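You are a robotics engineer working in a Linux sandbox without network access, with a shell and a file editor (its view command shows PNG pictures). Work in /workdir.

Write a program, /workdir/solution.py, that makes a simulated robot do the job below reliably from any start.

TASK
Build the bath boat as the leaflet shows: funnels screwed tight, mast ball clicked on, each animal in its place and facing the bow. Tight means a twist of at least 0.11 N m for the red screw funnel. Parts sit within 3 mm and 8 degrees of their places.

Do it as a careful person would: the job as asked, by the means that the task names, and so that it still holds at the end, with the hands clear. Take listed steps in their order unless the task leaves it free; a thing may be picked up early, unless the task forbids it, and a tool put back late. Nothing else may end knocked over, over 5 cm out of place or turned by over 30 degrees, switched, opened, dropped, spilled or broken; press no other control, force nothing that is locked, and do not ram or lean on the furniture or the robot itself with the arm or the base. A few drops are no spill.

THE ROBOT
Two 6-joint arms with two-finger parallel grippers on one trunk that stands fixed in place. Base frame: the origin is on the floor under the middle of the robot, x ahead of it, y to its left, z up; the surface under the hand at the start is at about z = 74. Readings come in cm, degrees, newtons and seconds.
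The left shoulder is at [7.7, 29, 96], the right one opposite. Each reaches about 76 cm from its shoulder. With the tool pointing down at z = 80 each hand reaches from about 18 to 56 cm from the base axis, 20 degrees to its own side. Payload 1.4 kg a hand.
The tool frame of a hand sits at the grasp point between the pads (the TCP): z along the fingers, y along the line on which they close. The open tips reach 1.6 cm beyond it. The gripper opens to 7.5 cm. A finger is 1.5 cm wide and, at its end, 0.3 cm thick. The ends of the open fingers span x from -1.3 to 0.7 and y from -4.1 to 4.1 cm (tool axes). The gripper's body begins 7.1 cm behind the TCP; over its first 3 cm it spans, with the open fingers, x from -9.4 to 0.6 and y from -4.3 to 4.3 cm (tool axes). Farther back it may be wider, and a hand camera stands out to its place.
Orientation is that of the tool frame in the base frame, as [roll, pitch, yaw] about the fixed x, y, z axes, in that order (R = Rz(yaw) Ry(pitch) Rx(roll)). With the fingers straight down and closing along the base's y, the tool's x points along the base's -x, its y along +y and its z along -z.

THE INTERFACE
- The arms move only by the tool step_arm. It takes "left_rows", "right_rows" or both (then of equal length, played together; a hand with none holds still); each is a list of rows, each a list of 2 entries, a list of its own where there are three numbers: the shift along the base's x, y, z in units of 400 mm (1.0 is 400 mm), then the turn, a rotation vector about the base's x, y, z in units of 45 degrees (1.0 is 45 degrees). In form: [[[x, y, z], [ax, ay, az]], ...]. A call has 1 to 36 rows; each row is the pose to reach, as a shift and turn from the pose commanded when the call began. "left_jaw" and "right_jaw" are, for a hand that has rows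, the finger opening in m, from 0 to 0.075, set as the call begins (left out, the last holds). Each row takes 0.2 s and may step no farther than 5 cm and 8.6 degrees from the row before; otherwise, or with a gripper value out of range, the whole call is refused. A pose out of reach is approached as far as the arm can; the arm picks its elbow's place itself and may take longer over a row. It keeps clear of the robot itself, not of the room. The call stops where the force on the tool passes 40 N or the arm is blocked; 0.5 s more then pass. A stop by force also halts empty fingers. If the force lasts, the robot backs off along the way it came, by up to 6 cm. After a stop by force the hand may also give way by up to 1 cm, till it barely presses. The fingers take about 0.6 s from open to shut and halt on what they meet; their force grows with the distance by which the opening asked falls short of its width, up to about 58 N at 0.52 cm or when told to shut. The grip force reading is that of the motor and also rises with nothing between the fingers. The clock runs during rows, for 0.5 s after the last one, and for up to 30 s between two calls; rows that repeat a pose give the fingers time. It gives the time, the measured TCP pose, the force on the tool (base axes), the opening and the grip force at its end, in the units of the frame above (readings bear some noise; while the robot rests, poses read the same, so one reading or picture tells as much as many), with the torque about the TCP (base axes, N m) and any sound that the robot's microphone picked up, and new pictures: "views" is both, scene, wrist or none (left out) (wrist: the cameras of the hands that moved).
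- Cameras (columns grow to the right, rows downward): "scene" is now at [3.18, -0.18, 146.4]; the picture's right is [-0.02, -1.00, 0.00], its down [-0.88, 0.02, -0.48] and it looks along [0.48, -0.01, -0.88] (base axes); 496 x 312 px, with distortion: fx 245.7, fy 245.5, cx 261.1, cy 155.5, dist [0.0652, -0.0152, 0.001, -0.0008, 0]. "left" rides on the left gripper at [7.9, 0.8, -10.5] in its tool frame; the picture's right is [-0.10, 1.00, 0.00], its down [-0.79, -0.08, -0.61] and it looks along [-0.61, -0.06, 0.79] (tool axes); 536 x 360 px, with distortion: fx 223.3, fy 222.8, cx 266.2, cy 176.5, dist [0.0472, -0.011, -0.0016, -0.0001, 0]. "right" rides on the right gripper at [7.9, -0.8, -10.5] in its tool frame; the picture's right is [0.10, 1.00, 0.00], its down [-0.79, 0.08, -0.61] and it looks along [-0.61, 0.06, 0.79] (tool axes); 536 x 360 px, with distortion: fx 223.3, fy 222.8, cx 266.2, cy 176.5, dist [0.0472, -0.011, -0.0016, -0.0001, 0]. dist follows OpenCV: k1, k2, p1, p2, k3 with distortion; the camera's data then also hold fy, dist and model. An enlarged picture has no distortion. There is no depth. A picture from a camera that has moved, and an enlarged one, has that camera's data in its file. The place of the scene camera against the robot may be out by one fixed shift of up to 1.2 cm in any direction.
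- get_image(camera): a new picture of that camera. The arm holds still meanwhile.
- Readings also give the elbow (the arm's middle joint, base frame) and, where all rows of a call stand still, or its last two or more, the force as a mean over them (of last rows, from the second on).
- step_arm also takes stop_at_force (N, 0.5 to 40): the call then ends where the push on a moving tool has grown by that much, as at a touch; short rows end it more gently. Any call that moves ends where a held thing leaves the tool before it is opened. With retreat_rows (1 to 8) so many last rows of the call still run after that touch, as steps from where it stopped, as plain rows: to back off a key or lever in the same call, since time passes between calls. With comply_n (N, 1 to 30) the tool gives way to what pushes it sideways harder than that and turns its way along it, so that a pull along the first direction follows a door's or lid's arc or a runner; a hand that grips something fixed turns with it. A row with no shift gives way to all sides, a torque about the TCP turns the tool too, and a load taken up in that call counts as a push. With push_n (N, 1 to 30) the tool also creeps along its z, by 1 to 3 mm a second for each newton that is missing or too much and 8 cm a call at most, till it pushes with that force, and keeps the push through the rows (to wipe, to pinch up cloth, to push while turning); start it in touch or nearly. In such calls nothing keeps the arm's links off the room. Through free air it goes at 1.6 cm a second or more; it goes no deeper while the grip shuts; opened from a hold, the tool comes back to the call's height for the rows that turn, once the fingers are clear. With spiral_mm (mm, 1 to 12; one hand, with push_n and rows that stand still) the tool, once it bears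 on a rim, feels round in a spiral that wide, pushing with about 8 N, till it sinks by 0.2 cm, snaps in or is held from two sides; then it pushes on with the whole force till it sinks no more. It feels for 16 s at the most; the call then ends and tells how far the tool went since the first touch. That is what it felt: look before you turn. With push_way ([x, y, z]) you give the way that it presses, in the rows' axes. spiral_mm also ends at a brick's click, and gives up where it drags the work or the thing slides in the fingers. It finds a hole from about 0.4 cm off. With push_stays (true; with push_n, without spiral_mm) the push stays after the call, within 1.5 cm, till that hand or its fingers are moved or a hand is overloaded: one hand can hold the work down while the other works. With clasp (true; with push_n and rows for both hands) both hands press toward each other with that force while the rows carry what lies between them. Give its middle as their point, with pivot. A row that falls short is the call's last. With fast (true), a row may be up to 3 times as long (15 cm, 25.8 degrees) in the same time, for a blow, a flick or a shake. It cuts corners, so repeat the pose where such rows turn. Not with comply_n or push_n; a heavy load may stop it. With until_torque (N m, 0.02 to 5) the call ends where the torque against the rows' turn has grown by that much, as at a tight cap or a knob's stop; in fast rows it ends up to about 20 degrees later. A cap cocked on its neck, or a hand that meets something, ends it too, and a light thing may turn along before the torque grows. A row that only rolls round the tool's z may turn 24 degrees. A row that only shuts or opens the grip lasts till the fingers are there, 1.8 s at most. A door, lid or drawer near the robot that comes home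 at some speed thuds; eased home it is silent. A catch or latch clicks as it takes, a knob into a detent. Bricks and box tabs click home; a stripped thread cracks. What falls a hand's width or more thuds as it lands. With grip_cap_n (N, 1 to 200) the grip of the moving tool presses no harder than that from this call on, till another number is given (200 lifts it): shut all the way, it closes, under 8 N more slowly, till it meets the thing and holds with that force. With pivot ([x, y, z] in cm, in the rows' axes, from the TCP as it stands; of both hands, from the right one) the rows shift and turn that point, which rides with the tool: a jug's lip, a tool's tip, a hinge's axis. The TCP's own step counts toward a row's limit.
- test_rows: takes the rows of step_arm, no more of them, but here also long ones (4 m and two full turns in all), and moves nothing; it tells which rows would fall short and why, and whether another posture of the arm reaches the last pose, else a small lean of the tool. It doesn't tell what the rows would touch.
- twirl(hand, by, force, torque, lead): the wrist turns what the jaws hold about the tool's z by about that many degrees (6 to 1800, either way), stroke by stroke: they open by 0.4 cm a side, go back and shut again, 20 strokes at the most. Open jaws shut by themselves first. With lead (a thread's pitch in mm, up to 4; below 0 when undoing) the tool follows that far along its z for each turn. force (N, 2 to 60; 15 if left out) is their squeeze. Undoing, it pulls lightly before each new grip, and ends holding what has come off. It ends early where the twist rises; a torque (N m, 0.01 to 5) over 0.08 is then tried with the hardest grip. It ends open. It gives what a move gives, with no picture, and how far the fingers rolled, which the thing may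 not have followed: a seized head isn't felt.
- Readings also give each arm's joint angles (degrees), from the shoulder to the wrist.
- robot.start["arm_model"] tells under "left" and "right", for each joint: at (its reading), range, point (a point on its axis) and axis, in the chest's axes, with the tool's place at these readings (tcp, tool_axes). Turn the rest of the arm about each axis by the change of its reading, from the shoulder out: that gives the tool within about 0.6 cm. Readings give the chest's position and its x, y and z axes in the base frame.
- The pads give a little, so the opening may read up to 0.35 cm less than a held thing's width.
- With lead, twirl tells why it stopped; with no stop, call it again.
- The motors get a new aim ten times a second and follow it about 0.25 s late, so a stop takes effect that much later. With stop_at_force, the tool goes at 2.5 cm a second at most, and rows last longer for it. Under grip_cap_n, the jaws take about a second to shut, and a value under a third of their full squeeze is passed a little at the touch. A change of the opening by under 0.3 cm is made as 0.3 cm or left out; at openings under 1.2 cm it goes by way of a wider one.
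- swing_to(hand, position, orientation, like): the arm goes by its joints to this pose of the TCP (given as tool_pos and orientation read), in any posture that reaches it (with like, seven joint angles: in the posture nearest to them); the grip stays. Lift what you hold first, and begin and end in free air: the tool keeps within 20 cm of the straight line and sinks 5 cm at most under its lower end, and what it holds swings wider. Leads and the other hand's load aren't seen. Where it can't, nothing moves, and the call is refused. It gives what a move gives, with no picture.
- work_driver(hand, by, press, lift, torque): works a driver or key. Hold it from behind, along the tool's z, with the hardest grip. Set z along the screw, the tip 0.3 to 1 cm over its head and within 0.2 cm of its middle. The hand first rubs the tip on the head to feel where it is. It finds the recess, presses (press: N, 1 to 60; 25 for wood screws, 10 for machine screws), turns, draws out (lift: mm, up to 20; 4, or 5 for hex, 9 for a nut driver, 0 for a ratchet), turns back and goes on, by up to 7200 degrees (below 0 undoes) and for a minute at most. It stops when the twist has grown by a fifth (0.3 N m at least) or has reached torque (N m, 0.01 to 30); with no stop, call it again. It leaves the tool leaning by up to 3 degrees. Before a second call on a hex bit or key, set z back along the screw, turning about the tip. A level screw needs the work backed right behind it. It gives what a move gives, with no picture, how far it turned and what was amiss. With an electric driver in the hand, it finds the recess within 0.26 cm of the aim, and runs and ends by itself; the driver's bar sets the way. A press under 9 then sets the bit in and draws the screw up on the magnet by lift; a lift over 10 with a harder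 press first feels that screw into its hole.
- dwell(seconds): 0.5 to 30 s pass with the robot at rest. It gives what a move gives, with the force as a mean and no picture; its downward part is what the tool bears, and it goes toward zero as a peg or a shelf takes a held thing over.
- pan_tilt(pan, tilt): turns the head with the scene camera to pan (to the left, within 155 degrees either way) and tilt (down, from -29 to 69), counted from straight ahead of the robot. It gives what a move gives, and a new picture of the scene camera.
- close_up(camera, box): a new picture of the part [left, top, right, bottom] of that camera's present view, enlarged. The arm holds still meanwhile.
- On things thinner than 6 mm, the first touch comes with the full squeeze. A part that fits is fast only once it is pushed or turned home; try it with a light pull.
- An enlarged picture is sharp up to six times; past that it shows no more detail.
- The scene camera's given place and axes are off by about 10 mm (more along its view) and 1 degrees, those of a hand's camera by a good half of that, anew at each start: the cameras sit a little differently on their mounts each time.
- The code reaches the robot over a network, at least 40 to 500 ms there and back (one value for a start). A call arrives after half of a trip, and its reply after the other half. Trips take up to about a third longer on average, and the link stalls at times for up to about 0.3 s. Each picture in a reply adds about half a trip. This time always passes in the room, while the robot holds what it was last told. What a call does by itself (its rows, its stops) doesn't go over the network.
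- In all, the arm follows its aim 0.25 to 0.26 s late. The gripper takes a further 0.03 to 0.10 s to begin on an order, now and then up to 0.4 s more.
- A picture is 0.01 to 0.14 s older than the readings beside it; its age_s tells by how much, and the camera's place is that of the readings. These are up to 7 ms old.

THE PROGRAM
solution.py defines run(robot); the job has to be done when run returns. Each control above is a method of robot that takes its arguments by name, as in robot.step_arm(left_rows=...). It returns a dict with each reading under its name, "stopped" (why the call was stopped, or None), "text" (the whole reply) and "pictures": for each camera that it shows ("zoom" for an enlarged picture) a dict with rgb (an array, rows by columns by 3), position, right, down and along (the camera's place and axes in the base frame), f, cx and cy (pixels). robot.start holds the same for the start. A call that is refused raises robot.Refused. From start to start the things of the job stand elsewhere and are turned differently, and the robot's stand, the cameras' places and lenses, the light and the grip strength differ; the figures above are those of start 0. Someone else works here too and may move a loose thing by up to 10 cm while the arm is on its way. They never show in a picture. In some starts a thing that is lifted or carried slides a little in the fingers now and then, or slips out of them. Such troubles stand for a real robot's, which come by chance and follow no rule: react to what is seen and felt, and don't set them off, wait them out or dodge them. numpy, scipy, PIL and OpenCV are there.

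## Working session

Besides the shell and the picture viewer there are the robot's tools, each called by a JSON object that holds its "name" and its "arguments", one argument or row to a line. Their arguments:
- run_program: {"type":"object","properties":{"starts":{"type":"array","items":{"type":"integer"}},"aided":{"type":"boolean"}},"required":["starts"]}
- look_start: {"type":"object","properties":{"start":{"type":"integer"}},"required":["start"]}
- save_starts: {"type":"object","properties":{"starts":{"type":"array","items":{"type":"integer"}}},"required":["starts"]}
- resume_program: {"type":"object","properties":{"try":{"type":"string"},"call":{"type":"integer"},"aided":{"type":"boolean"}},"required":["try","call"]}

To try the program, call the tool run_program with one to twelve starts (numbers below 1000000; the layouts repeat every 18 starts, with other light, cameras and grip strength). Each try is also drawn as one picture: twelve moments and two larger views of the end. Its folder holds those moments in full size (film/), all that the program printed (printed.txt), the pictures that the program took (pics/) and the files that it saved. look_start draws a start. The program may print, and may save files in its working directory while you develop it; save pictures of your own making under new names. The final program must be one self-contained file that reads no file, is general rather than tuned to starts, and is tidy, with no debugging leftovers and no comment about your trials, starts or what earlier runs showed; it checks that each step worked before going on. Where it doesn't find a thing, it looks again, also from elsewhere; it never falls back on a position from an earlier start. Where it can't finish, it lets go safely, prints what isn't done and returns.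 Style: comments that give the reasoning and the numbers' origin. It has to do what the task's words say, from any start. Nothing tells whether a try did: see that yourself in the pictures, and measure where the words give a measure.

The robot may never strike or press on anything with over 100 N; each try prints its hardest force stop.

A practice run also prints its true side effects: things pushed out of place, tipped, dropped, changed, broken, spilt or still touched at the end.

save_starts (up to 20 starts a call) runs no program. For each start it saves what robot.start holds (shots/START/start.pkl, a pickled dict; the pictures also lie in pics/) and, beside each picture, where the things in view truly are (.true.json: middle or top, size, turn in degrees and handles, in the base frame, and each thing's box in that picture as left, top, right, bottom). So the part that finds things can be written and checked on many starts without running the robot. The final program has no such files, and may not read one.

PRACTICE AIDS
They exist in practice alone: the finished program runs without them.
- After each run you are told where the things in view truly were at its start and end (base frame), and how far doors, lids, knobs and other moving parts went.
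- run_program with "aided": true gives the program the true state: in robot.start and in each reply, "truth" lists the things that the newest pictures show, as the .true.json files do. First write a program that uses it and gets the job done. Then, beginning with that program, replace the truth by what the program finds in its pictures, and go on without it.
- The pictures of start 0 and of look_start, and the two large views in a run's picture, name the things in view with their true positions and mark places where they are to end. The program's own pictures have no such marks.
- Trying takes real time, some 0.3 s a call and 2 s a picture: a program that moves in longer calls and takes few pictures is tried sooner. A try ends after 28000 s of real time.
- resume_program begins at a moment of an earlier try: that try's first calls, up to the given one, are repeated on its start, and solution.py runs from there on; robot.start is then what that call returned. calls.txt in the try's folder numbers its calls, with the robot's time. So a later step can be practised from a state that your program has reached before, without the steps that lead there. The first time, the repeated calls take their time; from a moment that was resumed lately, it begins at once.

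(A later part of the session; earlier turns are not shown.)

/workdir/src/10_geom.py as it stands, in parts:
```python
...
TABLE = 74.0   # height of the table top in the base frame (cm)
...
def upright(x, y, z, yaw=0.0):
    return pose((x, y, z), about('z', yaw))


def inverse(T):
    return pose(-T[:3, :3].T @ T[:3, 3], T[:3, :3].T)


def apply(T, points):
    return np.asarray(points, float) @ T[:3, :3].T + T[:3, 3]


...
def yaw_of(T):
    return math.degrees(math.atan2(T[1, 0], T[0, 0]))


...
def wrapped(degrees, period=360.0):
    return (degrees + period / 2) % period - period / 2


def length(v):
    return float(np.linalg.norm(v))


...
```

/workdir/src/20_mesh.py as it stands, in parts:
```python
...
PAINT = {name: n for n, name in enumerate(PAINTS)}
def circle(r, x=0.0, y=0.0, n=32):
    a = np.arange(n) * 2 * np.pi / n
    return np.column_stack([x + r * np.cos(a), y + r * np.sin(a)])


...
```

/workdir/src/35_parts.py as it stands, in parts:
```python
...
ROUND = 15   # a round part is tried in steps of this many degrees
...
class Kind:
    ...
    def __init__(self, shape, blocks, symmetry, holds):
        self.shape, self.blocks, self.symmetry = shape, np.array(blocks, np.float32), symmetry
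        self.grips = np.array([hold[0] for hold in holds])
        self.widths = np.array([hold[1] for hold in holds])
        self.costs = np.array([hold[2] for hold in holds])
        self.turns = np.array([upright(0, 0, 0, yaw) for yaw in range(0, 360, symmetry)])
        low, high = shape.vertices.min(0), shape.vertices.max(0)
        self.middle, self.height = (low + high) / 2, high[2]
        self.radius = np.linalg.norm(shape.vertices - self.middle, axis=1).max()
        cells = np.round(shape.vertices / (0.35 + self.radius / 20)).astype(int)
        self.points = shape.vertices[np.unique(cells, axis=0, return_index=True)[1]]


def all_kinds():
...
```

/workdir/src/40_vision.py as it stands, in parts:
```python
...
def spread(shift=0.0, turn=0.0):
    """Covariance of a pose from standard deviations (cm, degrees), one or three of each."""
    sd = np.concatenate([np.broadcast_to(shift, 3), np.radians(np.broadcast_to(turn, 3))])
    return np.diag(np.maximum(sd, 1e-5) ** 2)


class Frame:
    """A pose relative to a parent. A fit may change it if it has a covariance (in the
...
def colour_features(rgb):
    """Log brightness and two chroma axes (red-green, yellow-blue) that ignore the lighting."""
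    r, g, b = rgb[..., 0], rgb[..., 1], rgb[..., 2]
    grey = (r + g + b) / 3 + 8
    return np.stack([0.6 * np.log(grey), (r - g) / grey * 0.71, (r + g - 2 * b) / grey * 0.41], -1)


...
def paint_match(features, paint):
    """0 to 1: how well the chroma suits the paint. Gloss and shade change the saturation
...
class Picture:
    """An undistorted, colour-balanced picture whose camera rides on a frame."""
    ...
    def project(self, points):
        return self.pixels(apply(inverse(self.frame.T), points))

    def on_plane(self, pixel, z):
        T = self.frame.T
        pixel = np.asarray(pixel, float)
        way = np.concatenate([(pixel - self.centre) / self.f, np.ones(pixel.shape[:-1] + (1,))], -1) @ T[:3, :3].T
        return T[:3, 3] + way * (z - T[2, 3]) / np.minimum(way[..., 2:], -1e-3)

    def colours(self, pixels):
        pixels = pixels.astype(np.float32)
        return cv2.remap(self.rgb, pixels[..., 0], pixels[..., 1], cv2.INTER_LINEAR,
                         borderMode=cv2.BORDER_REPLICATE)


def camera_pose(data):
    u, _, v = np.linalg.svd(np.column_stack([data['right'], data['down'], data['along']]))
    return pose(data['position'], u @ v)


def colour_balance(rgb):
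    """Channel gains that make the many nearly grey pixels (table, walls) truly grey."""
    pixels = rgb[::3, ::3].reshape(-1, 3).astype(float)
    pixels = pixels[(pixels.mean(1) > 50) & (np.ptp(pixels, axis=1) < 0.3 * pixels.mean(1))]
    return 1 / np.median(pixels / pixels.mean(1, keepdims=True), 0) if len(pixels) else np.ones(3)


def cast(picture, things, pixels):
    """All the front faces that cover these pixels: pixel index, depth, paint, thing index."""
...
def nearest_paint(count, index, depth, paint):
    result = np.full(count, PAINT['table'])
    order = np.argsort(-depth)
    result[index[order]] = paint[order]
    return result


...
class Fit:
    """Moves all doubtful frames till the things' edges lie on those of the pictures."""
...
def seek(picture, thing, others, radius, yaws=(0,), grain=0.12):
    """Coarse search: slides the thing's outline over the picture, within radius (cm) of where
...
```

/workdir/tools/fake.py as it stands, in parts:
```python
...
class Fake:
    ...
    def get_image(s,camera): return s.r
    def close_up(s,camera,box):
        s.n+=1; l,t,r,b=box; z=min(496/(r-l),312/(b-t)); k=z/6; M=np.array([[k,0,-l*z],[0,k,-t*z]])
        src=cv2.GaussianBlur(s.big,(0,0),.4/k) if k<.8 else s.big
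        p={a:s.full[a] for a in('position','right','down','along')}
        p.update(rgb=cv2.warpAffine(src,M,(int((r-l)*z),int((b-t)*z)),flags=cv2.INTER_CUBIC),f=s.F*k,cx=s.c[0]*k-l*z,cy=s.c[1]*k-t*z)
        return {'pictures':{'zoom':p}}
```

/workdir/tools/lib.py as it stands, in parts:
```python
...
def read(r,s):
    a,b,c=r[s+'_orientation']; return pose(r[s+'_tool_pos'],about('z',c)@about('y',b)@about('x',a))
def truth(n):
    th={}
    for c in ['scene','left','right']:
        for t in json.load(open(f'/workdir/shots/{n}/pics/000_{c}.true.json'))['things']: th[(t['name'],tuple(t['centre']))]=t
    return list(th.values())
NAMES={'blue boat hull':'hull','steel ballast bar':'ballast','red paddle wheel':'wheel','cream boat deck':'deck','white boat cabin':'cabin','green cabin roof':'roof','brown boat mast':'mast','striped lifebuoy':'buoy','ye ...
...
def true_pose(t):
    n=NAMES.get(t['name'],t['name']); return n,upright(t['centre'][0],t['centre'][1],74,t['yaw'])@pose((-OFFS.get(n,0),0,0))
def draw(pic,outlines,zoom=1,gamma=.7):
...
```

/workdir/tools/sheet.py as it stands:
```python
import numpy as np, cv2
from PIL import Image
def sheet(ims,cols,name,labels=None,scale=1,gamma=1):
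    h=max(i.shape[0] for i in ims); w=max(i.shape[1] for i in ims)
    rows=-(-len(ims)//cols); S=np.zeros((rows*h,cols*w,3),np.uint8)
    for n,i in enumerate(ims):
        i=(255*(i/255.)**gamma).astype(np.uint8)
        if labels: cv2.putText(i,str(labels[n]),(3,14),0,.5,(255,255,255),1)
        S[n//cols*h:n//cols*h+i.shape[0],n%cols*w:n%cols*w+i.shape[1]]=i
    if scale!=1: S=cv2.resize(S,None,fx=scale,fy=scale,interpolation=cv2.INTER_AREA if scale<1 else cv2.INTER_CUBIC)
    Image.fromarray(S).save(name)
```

View /workdir/pics/a.png

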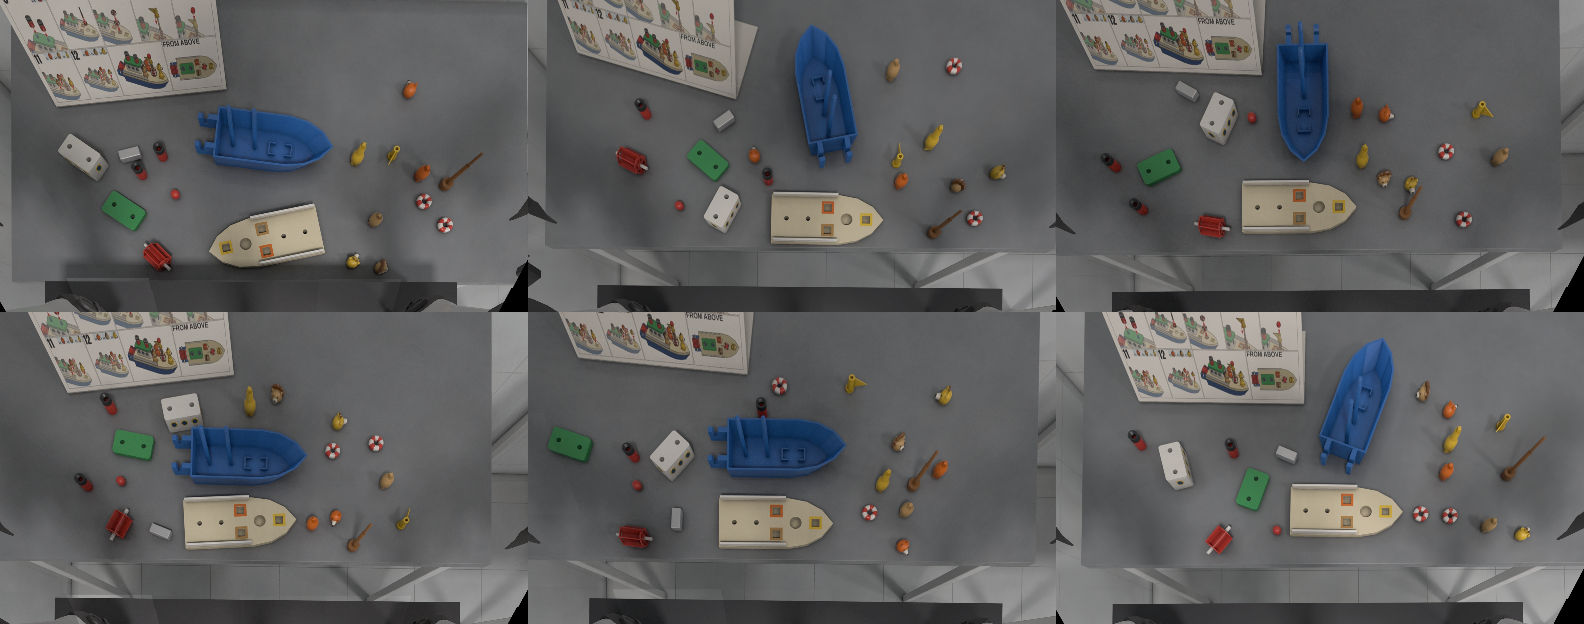

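```bash
cd /workdir; cat > src/42_eyes.py <<'E'
class Eye:
    """One of the three cameras; frame is where it truly is."""

    def __init__(self, robot, name, frame, data):
        self.robot, self.name, self.frame = robot, name, frame
        self.balance = colour_balance(data['rgb'])
        self.lens = Picture(data, frame, self.balance)
        self.k1, self.k2 = data['dist'][:2] if data.get('dist') is not None else (0, 0)

    def whole(self):
        return Picture(self.robot.get_image(camera=self.name)['pictures'][self.name], self.frame, self.balance)

    def zoom(self, points, margin=0.5):
        """An enlarged picture of the points and of margin (cm) around them."""
        lens = self.lens
        X = apply(inverse(self.frame.T), points)
        ideal = np.clip(lens.pixels(X) - lens.centre, -1.5 * lens.f, 1.5 * lens.f)
        r2 = np.sum(ideal ** 2, 1, keepdims=True) / lens.f ** 2
        pixels = np.clip(lens.centre + ideal * (1 + self.k1 * r2 + self.k2 * r2 ** 2), 0, lens.size)
        pad = margin * lens.f / max(np.median(X[:, 2]), 5)
        low, high = pixels.min(0) - pad, pixels.max(0) + pad
        size = lens.size * np.clip(((high - low) / lens.size).max(), 1 / 6, 1)   # sharp up to six times
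        corner = np.clip((low + high - size) / 2, 0, lens.size - size)
        box = [round(float(v), 1) for v in (*corner, *(corner + size))]
        return Picture(self.robot.close_up(camera=self.name, box=box)['pictures']['zoom'], self.frame, self.balance)


class Part(Frame):
    """A part of the boat. known: its place has been seen. done: it sits on the boat."""

    def __init__(self, name, kind):
        super().__init__(np.eye(4), shape=kind.shape, name=name)
        self.kind, self.known, self.done = kind, False, False

    def attach(self, parent):
        self.local, self.parent = self.T if parent is None else inverse(parent.T) @ self.T, parent

    def points(self):
        return apply(self.T, self.kind.points)


def on_table(shift, turn):
    """The doubt of something that stands flat on the table."""
    return spread((shift, shift, 0.01), (0.05, 0.05, turn))


def colour_share(picture, thing, others):
    """How much of what should be seen of the thing has its colours."""
    outline = picture.project(apply(thing.T, thing.shape.vertices))
    axes = np.linspace(np.maximum(outline.min(0), 0), np.minimum(outline.max(0), picture.size - 1), 26).T
    grid = np.stack(np.meshgrid(*axes), -1).reshape(-1, 2)
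    index, depth, paint, owner = cast(picture, [thing] + [other for other in others if other is not thing], grid)
    paints = nearest_paint(len(grid), index, depth, np.where(owner == 0, paint, PAINT['table']))
    seen = paints != PAINT['table']
    features = colour_features(picture.colours(grid[None])[0])
    return float(paint_match(features[seen], paints[seen]).mean()) if seen.sum() > 8 else 0.0


def recognise(picture, part, others, radius, turn=180):
    """Seeks a part that stands on the table, within radius (cm) and turn (degrees) of where it
    is thought to be. Leaves it at the best place and gives that place's merit, 0 to 1."""
    kind = part.kind
    step = 5 if kind.radius > 10 else 10 if kind.radius > 2.7 else 20
    half = min(turn, kind.symmetry / 2)
    yaws = [0] if kind.symmetry == ROUND else np.arange(-half, half + 1, step)
    best = (0.0, part.local)
    tried = []
    for score, T in seek(picture, part, others, radius, yaws, max(0.12, kind.radius / 35)):
        if len(tried) == 3 or tried and score < 0.75 * tried[0][0]:
            break
        if all(abs(wrapped(yaw_of(T) - yaw, kind.symmetry)) > 2 * step for _, yaw in tried):
            tried.append((score, yaw_of(T)))
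            part.local, part.doubt = T, on_table(1, 0.01 if kind.symmetry == ROUND else 10)
            scale = picture.f / length(T[:3, 3] - picture.frame.T[:3, 3])
            reach = max(4, scale * max(0.25, kind.radius / 18))
            fit = Fit([picture], [part], others, (reach, max(3, reach / 2.5)), 90)
            support, count = fit.support(part)
            merit = support * min(1, count / 30) * math.sqrt(colour_share(picture, part, others))
            best = max(best, (merit, part.local), key=lambda entry: entry[0])
    part.local, part.doubt = best[1], None
    return best[0]


class Plan:
    """The table from straight above, put together from pictures; rows run along x."""

    CELL, NEAR, FAR, SIDE = 0.25, 16, 88, 64

    def __init__(self, pictures):
        self.picture = pictures[0]
        x, y = np.meshgrid(np.arange(self.NEAR, self.FAR, self.CELL), np.arange(-self.SIDE, self.SIDE, self.CELL),
                           indexing='ij')
        self.points = np.stack([x, y, np.full(x.shape, TABLE + 1)], -1)
        self.rgb, self.seen = np.zeros(x.shape + (3,), np.float32), np.zeros(x.shape, bool)
        for picture in pictures:
            pixels = picture.project(self.points)
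            inside = ((pixels > 1) & (pixels < picture.size - 2)).all(-1)
            self.rgb[inside] = picture.colours(pixels)[inside]
            self.seen |= inside
        self.table = np.median(self.rgb[self.seen], 0)
        self.features = colour_features(self.rgb)

    def disc(self, radius):
        return cv2.getStructuringElement(cv2.MORPH_ELLIPSE, (2 * int(radius / self.CELL) + 1,) * 2)

    def cover(self, things):
        """The cells that these things hide, or that no picture shows."""
        mask = np.zeros(self.seen.shape, np.uint8)
        for thing in things:
            pixels = self.picture.project(apply(thing.T, thing.shape.vertices))
            cells = (self.picture.on_plane(pixels, TABLE + 1)[:, 1::-1] - (-self.SIDE, self.NEAR)) / self.CELL
            cv2.fillConvexPoly(mask, cv2.convexHull(np.clip(cells, -5000, 5000).astype(np.int32)), 1)
        return (cv2.dilate(mask, self.disc(0.5)) > 0) | ~self.seen

    def foreign(self, things):
        """Cells that are plainly not table, though shadows darken it by up to a third."""
        change = self.features - colour_features(self.table)
        odd = (change[..., 0] > 0.13) | (np.hypot(change[..., 1], change[..., 2]) > 0.08)
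        return cv2.morphologyEx((odd & ~self.cover(things)).astype(np.uint8), cv2.MORPH_CLOSE, self.disc(1))

    def beyond(self, things):
        """The leaflet and the floor: foreign patches far wider than any loose part."""
        return cv2.morphologyEx(self.foreign(things), cv2.MORPH_OPEN, self.disc(7))

    def spots(self, things, large):
        """Middles and inner radii of the patches that none of the things explains."""
        if large:
            mask = self.foreign(things) & (np.linalg.norm(self.features[..., 1:], axis=-1) > 0.11)
        else:
            hidden = self.cover(things)
            rgb = np.where(hidden[..., None], self.table, self.rgb).clip(0, 255).astype(np.uint8)
            ground = colour_features(cv2.medianBlur(rgb, 55).astype(np.float32))
            change = self.features - ground
            change[..., 0] *= np.where(change[..., 0] < 0, 0.4, 1)   # shadows
            mask = (np.linalg.norm(change, axis=-1) > 0.075) & ~hidden & (self.beyond(things) == 0)
        mask = cv2.morphologyEx(mask.astype(np.uint8), cv2.MORPH_CLOSE, self.disc(1.3 if large else 0.5))
        depth = cv2.GaussianBlur(cv2.distanceTransform(mask, cv2.DIST_L2, 5), (0, 0), 8 if large else 1.5) * self.CELL
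        peaks = np.argwhere((depth > (2.5 if large else 0.35)) & (depth == cv2.dilate(depth, self.disc(1))))
        spots = []
        for cell in sorted(map(tuple, peaks), key=lambda cell: -depth[cell]):
            if all(length(self.points[cell] - point) > 1.3 * size + 1 for point, size in spots):
                spots.append((self.points[cell], depth[cell]))
        return spots

    def suits(self, spot, size, kind):
        """A cheap test ahead of the fit: are the patch's size and colours those of this kind?"""
        near = np.linalg.norm(self.points - spot, axis=-1) < max(size, 0.8)
        match = np.max([paint_match(self.features[near], paint) for paint in kind.paints], 0)
        return 0.35 * kind.girth < size < 1.6 * kind.girth + 0.4 and np.mean(match > 0.4) > 0.3

    def walls(self, things):
        """The leaflet as a row of upright blocks, 30 cm high; floor beside the table is none."""
        mask = self.foreign(things) & cv2.dilate(self.beyond(things), self.disc(5))
        blocks = []
        for first in range(0, mask.shape[1], 12):
            rows = np.flatnonzero(mask[:, first:first + 12].sum(1) > 3)
            if len(rows) and self.points[rows[0], first, 0] > 45:
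                x, y = self.points[rows[0], first, :2]
                blocks.append((x + 10, y + 1.5, 1, 0, TABLE + 30, 10.5, 1.5, 0))
        return np.array(blocks, np.float32).reshape(-1, 8)


def survey(eye, parts, scenery, area=None):
    """Finds the parts whose places aren't known, the two large ones first. Gives the plan."""
    if area is None:
        plan = Plan([eye.zoom([(x, y, TABLE) for x in (Plan.NEAR, Plan.FAR) for y in (-2 * side, side * Plan.SIDE)])
                     for side in (1, -1)])
    else:
        plan = Plan([eye.whole()])
    for large in (True, False):
        wanted = [part for part in parts if not part.known and (part.kind.radius > 10) == large]
        others = scenery + [part for part in parts if part.known]
        candidates = []
        for spot, size in plan.spots(others, large) if wanted else []:
            picture = None
            for part in {part.name: part for part in wanted}.values():
                kind = part.kind
                if plan.suits(spot, size, kind):
                    picture = picture or eye.zoom([spot], 22 if large else 11)
                    at = picture.on_plane(picture.project(spot), TABLE + kind.bulk)
                    part.parent, part.local = None, upright(at[0], at[1], TABLE)
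                    merit = recognise(picture, part, others, 1.5 + kind.radius / 3)
                    candidates.append((merit, part.name, part.local))
        taken = []
        for merit, name, T in sorted(candidates, key=lambda candidate: -candidate[0]):
            part = next((part for part in wanted if part.name == name and not part.known), None)
            if part and merit > 0.4 and all(length(T[:3, 3] - other.T[:3, 3]) > other.kind.girth + 1 for other in taken):
                part.local, part.known = T, True
                taken.append(part)
        trace('survey', candidates, parts, plan)
    return plan
E
python - <<'E'
import re
p='/workdir/src/35_parts.py'; s=open(p).read()
s=s.replace("""        cells = np.round(shape.vertices""","""        # What a first search goes by: its colours, the height of its bulk and its half width.
        self.paints = [paint for paint in np.unique(shape.face_paint) if paint != PAINT['black']
                       and (paint != PAINT['white'] or np.all(shape.face_paint == paint))]
        self.bulk = 0.7 if self.height > 4 * (high - low)[1] else min(self.height / 2, 2.5)
        self.girth = (high - low)[:2].min() / 2
        cells = np.round(shape.vertices""")
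open(p,'w').write(s)
E
cat > tools/t10.py <<'E'
from fake import *
import lib
K=all_kinds(); C=[]
def trace(what,*a):
    if what=='survey': C.extend(a[0])
lib.trace=trace
ims=[]
for n in map(int,sys.argv[1:]):
    R=Fake(n); eye=Eye(R,'scene',Frame(camera_pose(R.full)),R.full); C.clear()
    parts=[Part(k,K[k]) for k in list(K)+['funnel','buoy']]
    t=time.time(); plan=survey(eye,parts,[]); print(n,'time %.1f zooms %d cands %d'%(time.time()-t,R.n,len(C)))
    tr=[true_pose(t) for t in truth(n) if NAMES.get(t['name'],t['name']) in K]; out=[]
    for p in parts:
        if not p.known: out.append(p.name+' MISSING'); continue
        m=[c[0] for c in C if c[2] is p.local][0]; alt=sorted([(round(c[0],2),c[1]) for c in C if c[1]!=p.name and length(c[2][:3,3]-p.local[:3,3])<2.5])[-1:]
        e=sorted([(length(T[:3,3]-p.T[:3,3]),wrapped(yaw_of(T)-yaw_of(p.T),p.kind.symmetry)) for k,T in tr if k==p.name])[:1]
        bad=e and (2.5<e[0][0] and p.name not in('funnel','buoy') or abs(e[0][1])>12)
        out.append('%s %.2f'%(p.name,m)+(' alt %.2f %s'%alt[0] if alt and alt[0][0]>m-.25 else '')+(' ERR %.1f %.0f'%e[0] if bad else ''))
    used=[p.local for p in parts if p.known]
    print('  ','; '.join(out)); print('   spare',[(round(c[0],2),c[1],c[2][:2,3].round()) for c in C if c[0]>.3 and min(length(c[2][:3,3]-u[:3,3]) for u in used)>3])
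    im=plan.rgb.clip(0,255).astype(np.uint8); big=[p for p in parts if p.known and p.kind.radius>10]
    cell=lambda x,y:(int((y+64)*4),int((x-16)*4))
    for s,z in plan.spots(big,False): cv2.circle(im,cell(*s[:2]),int(z*4)+2,(0,255,0))
    for w in plan.walls([p for p in parts if p.known]): cv2.line(im,cell(w[0]-w[5],w[1]-1.5),cell(w[0]-w[5],w[1]+1.5),(255,0,0))
    ims.append(np.ascontiguousarray(im[::-1,::-1]))
sheet(ims,3,'pics/a.png',gamma=.8)
E
python tools/t10.py 0 1 4 5 7 11 15
```

```text
0 time 11.5 zooms 45 cands 109
   hull 0.80 ERR 2.9 0; deck 0.70 ERR 2.7 1; wheel 0.54 ERR 3.2 0; ballast 0.81 ERR 3.5 2; cabin 0.54 ERR 3.8 2; roof 0.68 ERR 3.4 0; funnel MISSING; mast 0.73 ERR 2.7 -5; buoy 0.43; pennant 0.62 ERR 2.7 0; ball 0.55; fox body 0.87 ERR 2.7 -0; fox head 0.80 ERR 2.8 0; lion body 0.92 ERR 2.6 2; lion head 0.63 alt 0.48 lion body ERR 2.6 -0; giraffe body 0.88 ERR 2.6 3; giraffe head MISSING; funnel MISSING; buoy MISSING
   spare [(np.float64(0.39), 'buoy', array([ 34., -45.])), (np.float64(0.49), 'ballast', array([70., 12.])), (np.float64(0.41), 'ballast', array([ 18., -62.])), (np.float64(0.36), 'ballast', array([ 21., -45.])), (np.float64(0.31), 'ballast', array([ 25., -18.])), (np.float64(0.3), 'ballast', array([ 21., -36.])), (np.float64(0.32), 'ballast', array([22.,  2.]))]
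1 time 11.2 zooms 47 cands 128
   hull 0.86; deck 0.77; wheel 0.75; ballast 0.53 alt 0.29 cabin ERR 38.7 64; cabin 0.76; roof 0.90; funnel 0.85; mast 0.91; buoy MISSING; pennant 0.67; ball 0.66; fox body 0.83; fox head 0.76; lion body 0.90; lion head 0.54; giraffe body 0.89; giraffe head 0.75; funnel 0.80; buoy MISSING
   spare [(np.float64(0.48), 'ballast', array([21., 41.])), (np.float64(0.36), 'ballast', array([43., 64.])), (np.float64(0.47), 'ballast', array([78., 64.])), (np.float64(0.34), 'buoy', array([ 36., -46.])), (np.float64(0.37), 'buoy', array([ 74., -41.])), (np.float64(0.5), 'ballast', array([60., 17.])), (np.float64(0.32), 'pennant', array([ 57., -36.])), (np.float64(0.41), 'ballast', array([20.,  6.])), (np.float64(0.34), 'cabin', array([23.,  6.])), (np.float64(0.35), 'ballast', array([83., 12.])), (np.float64(0.45), 'ballast', array([ 20., -23.])), (np.float64(0.36), 'ballast', array([69., 15.])), (np.float64(0.32), 'ballast', array([29., 27.])), (np.float64(0.4), 'ballast', array([26., 47.]))]
4 time 13.7 zooms 52 cands 141
   hull 0.82; deck 0.73; wheel 0.72; ballast 0.60; cabin 0.81; roof 0.86; funnel 0.71; mast 0.74 alt 0.55 lion body; buoy MISSING; pennant 0.52; ball 0.62; fox body 0.82; fox head 0.79; lion body 0.93; lion head MISSING; giraffe body 0.78; giraffe head 0.71; funnel 0.67 alt 0.46 ball; buoy MISSING
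   spare [(np.float64(0.3), 'cabin', array([ 20., -38.])), (np.float64(0.44), 'ballast', array([18., 44.])), (np.float64(0.35), 'ballast', array([ 23., -32.])), (np.float64(0.3), 'ballast', array([ 24., -63.])), (np.float64(0.34), 'ballast', array([19., 38.])), (np.float64(0.32), 'cabin', array([17., 40.])), (np.float64(0.42), 'ballast', array([ 26., -37.])), (np.float64(0.37), 'ballast', array([25., 42.])), (np.float64(0.34), 'lion body', array([ 45., -16.])), (np.float64(0.38), 'lion head', array([ 45., -16.])), (np.float64(0.45), 'ballast', array([ 74., -63.])), (np.float64(0.39), 'ballast', array([ 65., -62.])), (np.float64(0.45), 'ballast', array([25., 32.])), (np.float64(0.4), 'ballast', array([19.,  9.])), (np.float64(0.48), 'ballast', array([ 19., -20.])), (np.float64(0.46), 'ballast', array([ 34., -65.])), (np.float64(0.48), 'ballast', array([ 20., -24.])), (np.float64(0.4), 'ballast', array([ 16., -60.])), (np.float64(0.38), 'ballast', array([47.,  7.])), (np.float64(0.35), 'ballast', array([26., 54.])), (np.float64(0.47), 'ballast', array([ 25., -45.])), (np.float64(0.35), 'ballast', array([28., 21.]))]
5 time 12.4 zooms 47 cands 126
   hull 0.80; deck 0.70; wheel 0.72; ballast 0.56 ERR 60.2 -50; cabin 0.82; roof 0.97; funnel 0.83; mast 0.83; buoy MISSING; pennant 0.58; ball 0.66; fox body 0.78; fox head 0.65; lion body 0.87; lion head 0.62; giraffe body 0.85; giraffe head 0.74; funnel MISSING; buoy MISSING
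   spare [(np.float64(0.45), 'ballast', array([ 52., -60.])), (np.float64(0.44), 'ballast', array([20., 45.])), (np.float64(0.37), 'buoy', array([ 58., -28.])), (np.float64(0.31), 'buoy', array([ 56., -17.])), (np.float64(0.3), 'cabin', array([ 25., -31.])), (np.float64(0.36), 'ballast', array([20., 39.])), (np.float64(0.38), 'ballast', array([26., 44.])), (np.float64(0.49), 'ballast', array([26., 34.])), (np.float64(0.52), 'ballast', array([ 61., -60.])), (np.float64(0.52), 'ballast', array([35., 26.])), (np.float64(0.49), 'ballast', array([78.,  9.])), (np.float64(0.45), 'ballast', array([21., 12.])), (np.float64(0.38), 'ballast', array([28., 28.])), (np.float64(0.45), 'ballast', array([ 21., -19.])), (np.float64(0.35), 'ballast', array([46., 15.])), (np.float64(0.48), 'ballast', array([21., 32.])), (np.float64(0.45), 'ballast', array([21., 29.])), (np.float64(0.5), 'ballast', array([26., 54.])), (np.float64(0.36), 'ballast', array([28., 55.])), (np.float64(0.48), 'ballast', array([ 24., -42.]))]
7 time 14.0 zooms 49 cands 136
   hull 0.62; deck 0.75; wheel 0.74; ballast 0.77; cabin 0.67; roof 0.76; funnel 0.69; mast 0.92; buoy 0.41; pennant 0.63; ball 0.56; fox body 0.85; fox head 0.75; lion body 0.93; lion head 0.61 alt 0.36 lion body; giraffe body 0.85; giraffe head 0.70; funnel MISSING; buoy MISSING
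   spare [(np.float64(0.32), 'cabin', array([ 24., -31.])), (np.float64(0.52), 'ballast', array([21., 45.])), (np.float64(0.39), 'ballast', array([ 75., -64.])), (np.float64(0.39), 'ballast', array([20., 36.])), (np.float64(0.55), 'ballast', array([ 25., -37.])), (np.float64(0.36), 'buoy', array([ 40., -19.])), (np.float64(0.42), 'ballast', array([26., 40.])), (np.float64(0.47), 'ballast', array([ 20., -21.])), (np.float64(0.41), 'ballast', array([67.,  5.])), (np.float64(0.43), 'ballast', array([19.,  9.])), (np.float64(0.48), 'ballast', array([26., 32.])), (np.float64(0.58), 'ballast', array([20., 32.])), (np.float64(0.46), 'ballast', array([ 64., -64.])), (np.float64(0.41), 'ballast', array([77., 14.])), (np.float64(0.72), 'ballast', array([20., 26.])), (np.float64(0.48), 'ballast', array([ 20., -24.])), (np.float64(0.47), 'ballast', array([19., 20.])), (np.float64(0.48), 'ballast', array([28., 53.])), (np.float64(0.47), 'ballast', array([25., 47.])), (np.float64(0.35), 'ballast', array([ 25., -45.]))]
11 time 13.0 zooms 46 cands 127
   hull 0.66; deck 0.80; wheel 0.71; ballast 0.60 ERR 62.2 -0; cabin 0.59; roof 0.78; funnel 0.86; mast 0.67; buoy MISSING; pennant 0.47 alt 0.23 giraffe head; ball 0.56; fox body 0.84; fox head 0.82; lion body 0.76; lion head 0.51 alt 0.31 lion body; giraffe body 0.87; giraffe head 0.76; funnel 0.85; buoy MISSING
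   spare [(np.float64(0.37), 'ballast', array([ 20., -46.])), (np.float64(0.42), 'ballast', array([ 25., -41.])), (np.float64(0.34), 'buoy', array([ 40., -25.])), (np.float64(0.32), 'pennant', array([ 59., -34.])), (np.float64(0.42), 'ballast', array([75., 61.])), (np.float64(0.55), 'ballast', array([55.,  8.])), (np.float64(0.31), 'buoy', array([54.,  8.])), (np.float64(0.43), 'ballast', array([71.,  5.])), (np.float64(0.4), 'ballast', array([19., 10.])), (np.float64(0.3), 'ballast', array([ 35., -65.])), (np.float64(0.47), 'ballast', array([ 20., -28.])), (np.float64(0.4), 'ballast', array([25., 38.])), (np.float64(0.45), 'ballast', array([ 19., -24.])), (np.float64(0.35), 'ballast', array([ 19., -37.])), (np.float64(0.47), 'ballast', array([24., 45.]))]
15 time 14.1 zooms 50 cands 135
   hull 0.87; deck 0.78; wheel 0.84; ballast 0.52; cabin 0.90; roof 0.87; funnel 0.85; mast 0.91; buoy MISSING; pennant 0.66; ball 0.70; fox body 0.87; fox head 0.79; lion body 0.79; lion head 0.62; giraffe body 0.86; giraffe head 0.81; funnel 0.83; buoy MISSING
   spare [(np.float64(0.42), 'ballast', array([20., 44.])), (np.float64(0.44), 'ballast', array([ 75., -62.])), (np.float64(0.37), 'buoy', array([ 77., -62.])), (np.float64(0.34), 'buoy', array([69.,  2.])), (np.float64(0.31), 'buoy', array([ 43., -20.])), (np.float64(0.38), 'ballast', array([19., 36.])), (np.float64(0.3), 'cabin', array([17., 38.])), (np.float64(0.46), 'ballast', array([20., 10.])), (np.float64(0.44), 'ballast', array([ 26., -38.])), (np.float64(0.37), 'ballast', array([25., 41.])), (np.float64(0.31), 'cabin', array([23., 41.])), (np.float64(0.47), 'ballast', array([25., 32.])), (np.float64(0.47), 'ballast', array([73., 12.])), (np.float64(0.48), 'ballast', array([ 21., -24.])), (np.float64(0.34), 'ballast', array([33.,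 65.])), (np.float64(0.32), 'ballast', array([28., 23.])), (np.float64(0.32), 'ballast', array([28., 24.])), (np.float64(0.37), 'ballast', array([26., 53.])), (np.float64(0.44), 'ballast', array([ 26., -46.])), (np.float64(0.31), 'ballast', array([73., 49.]))]
```

View /workdir/pics/a.png

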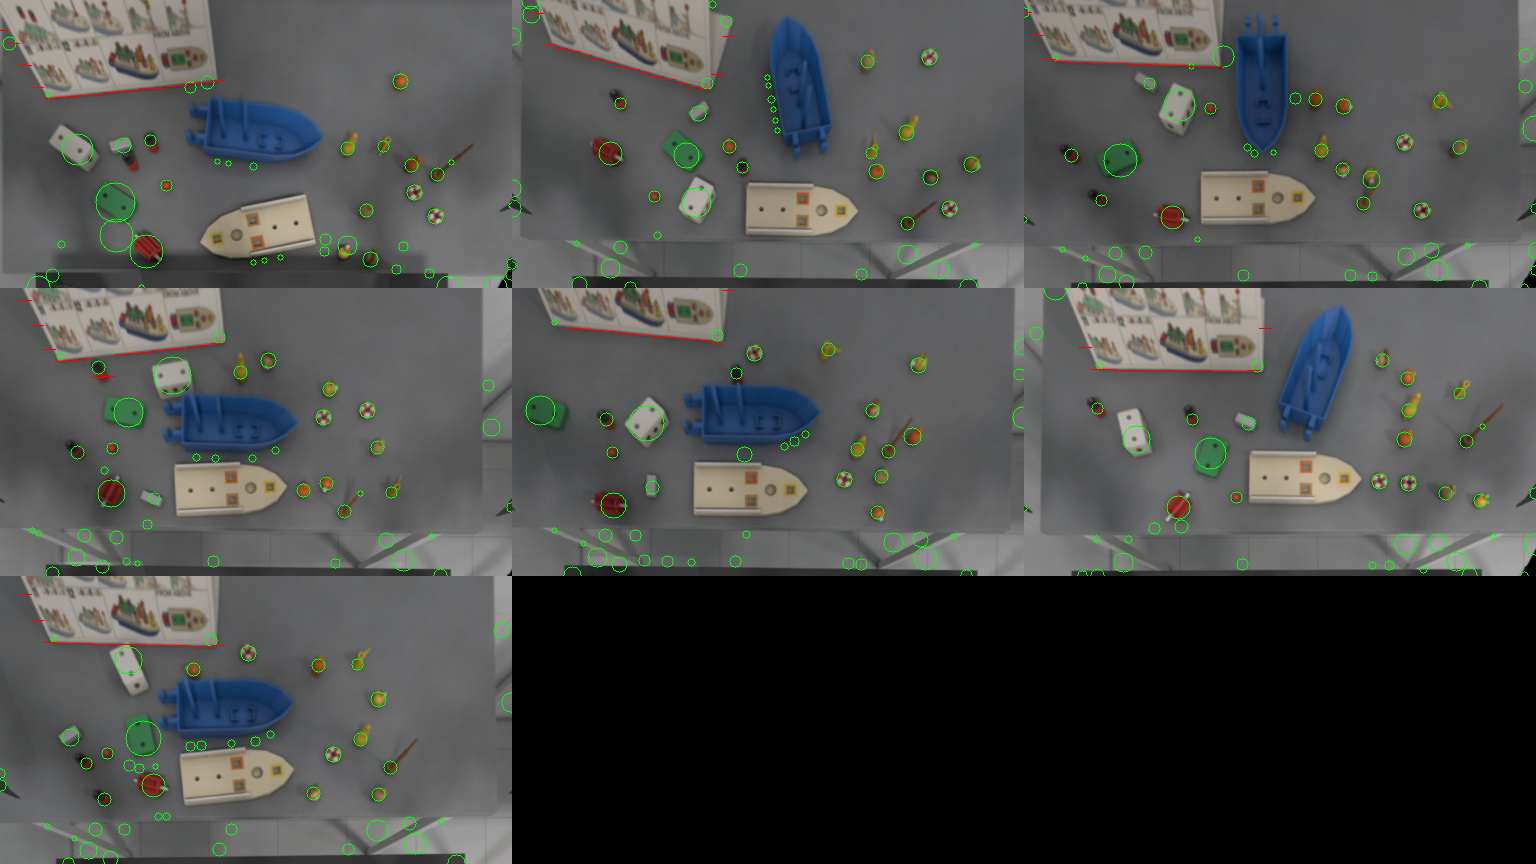

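```bash
cd /workdir; cat > tools/t11.py <<'E'
from fake import *
K=all_kinds(); ims=[]
for n in (1,4,5,11):
    R=Fake(n); eye=Eye(R,'scene',Frame(camera_pose(R.full)),R.full)
    for k,T in [true_pose(t) for t in truth(n)]:
        if k in sys.argv[1:]:
            p=Part(k,K[k]); p.local=T; pic=eye.zoom([T[:3,3]],11); m=recognise(pic,p,[],3); p.doubt=on_table(.1,1); f=Fit([pic],[p],[],(3,),90)
            u,v=(pic.project(apply(p.T,p.kind.middle))*3).astype(int); im=draw(pic,f.outlines,3)[max(v-120,0):v+120,max(u-120,0):u+120].copy()
            cv2.putText(im,'%.2f s%.2f c%.2f'%(m,f.support(p)[0],colour_share(pic,p,[])),(3,14),0,.5,(255,255,255)); ims.append(im)
sheet(ims,6,'pics/a.png')
E
python tools/t11.py buoy ballast "lion head" pennant wheel
```

```text
(no output)
```

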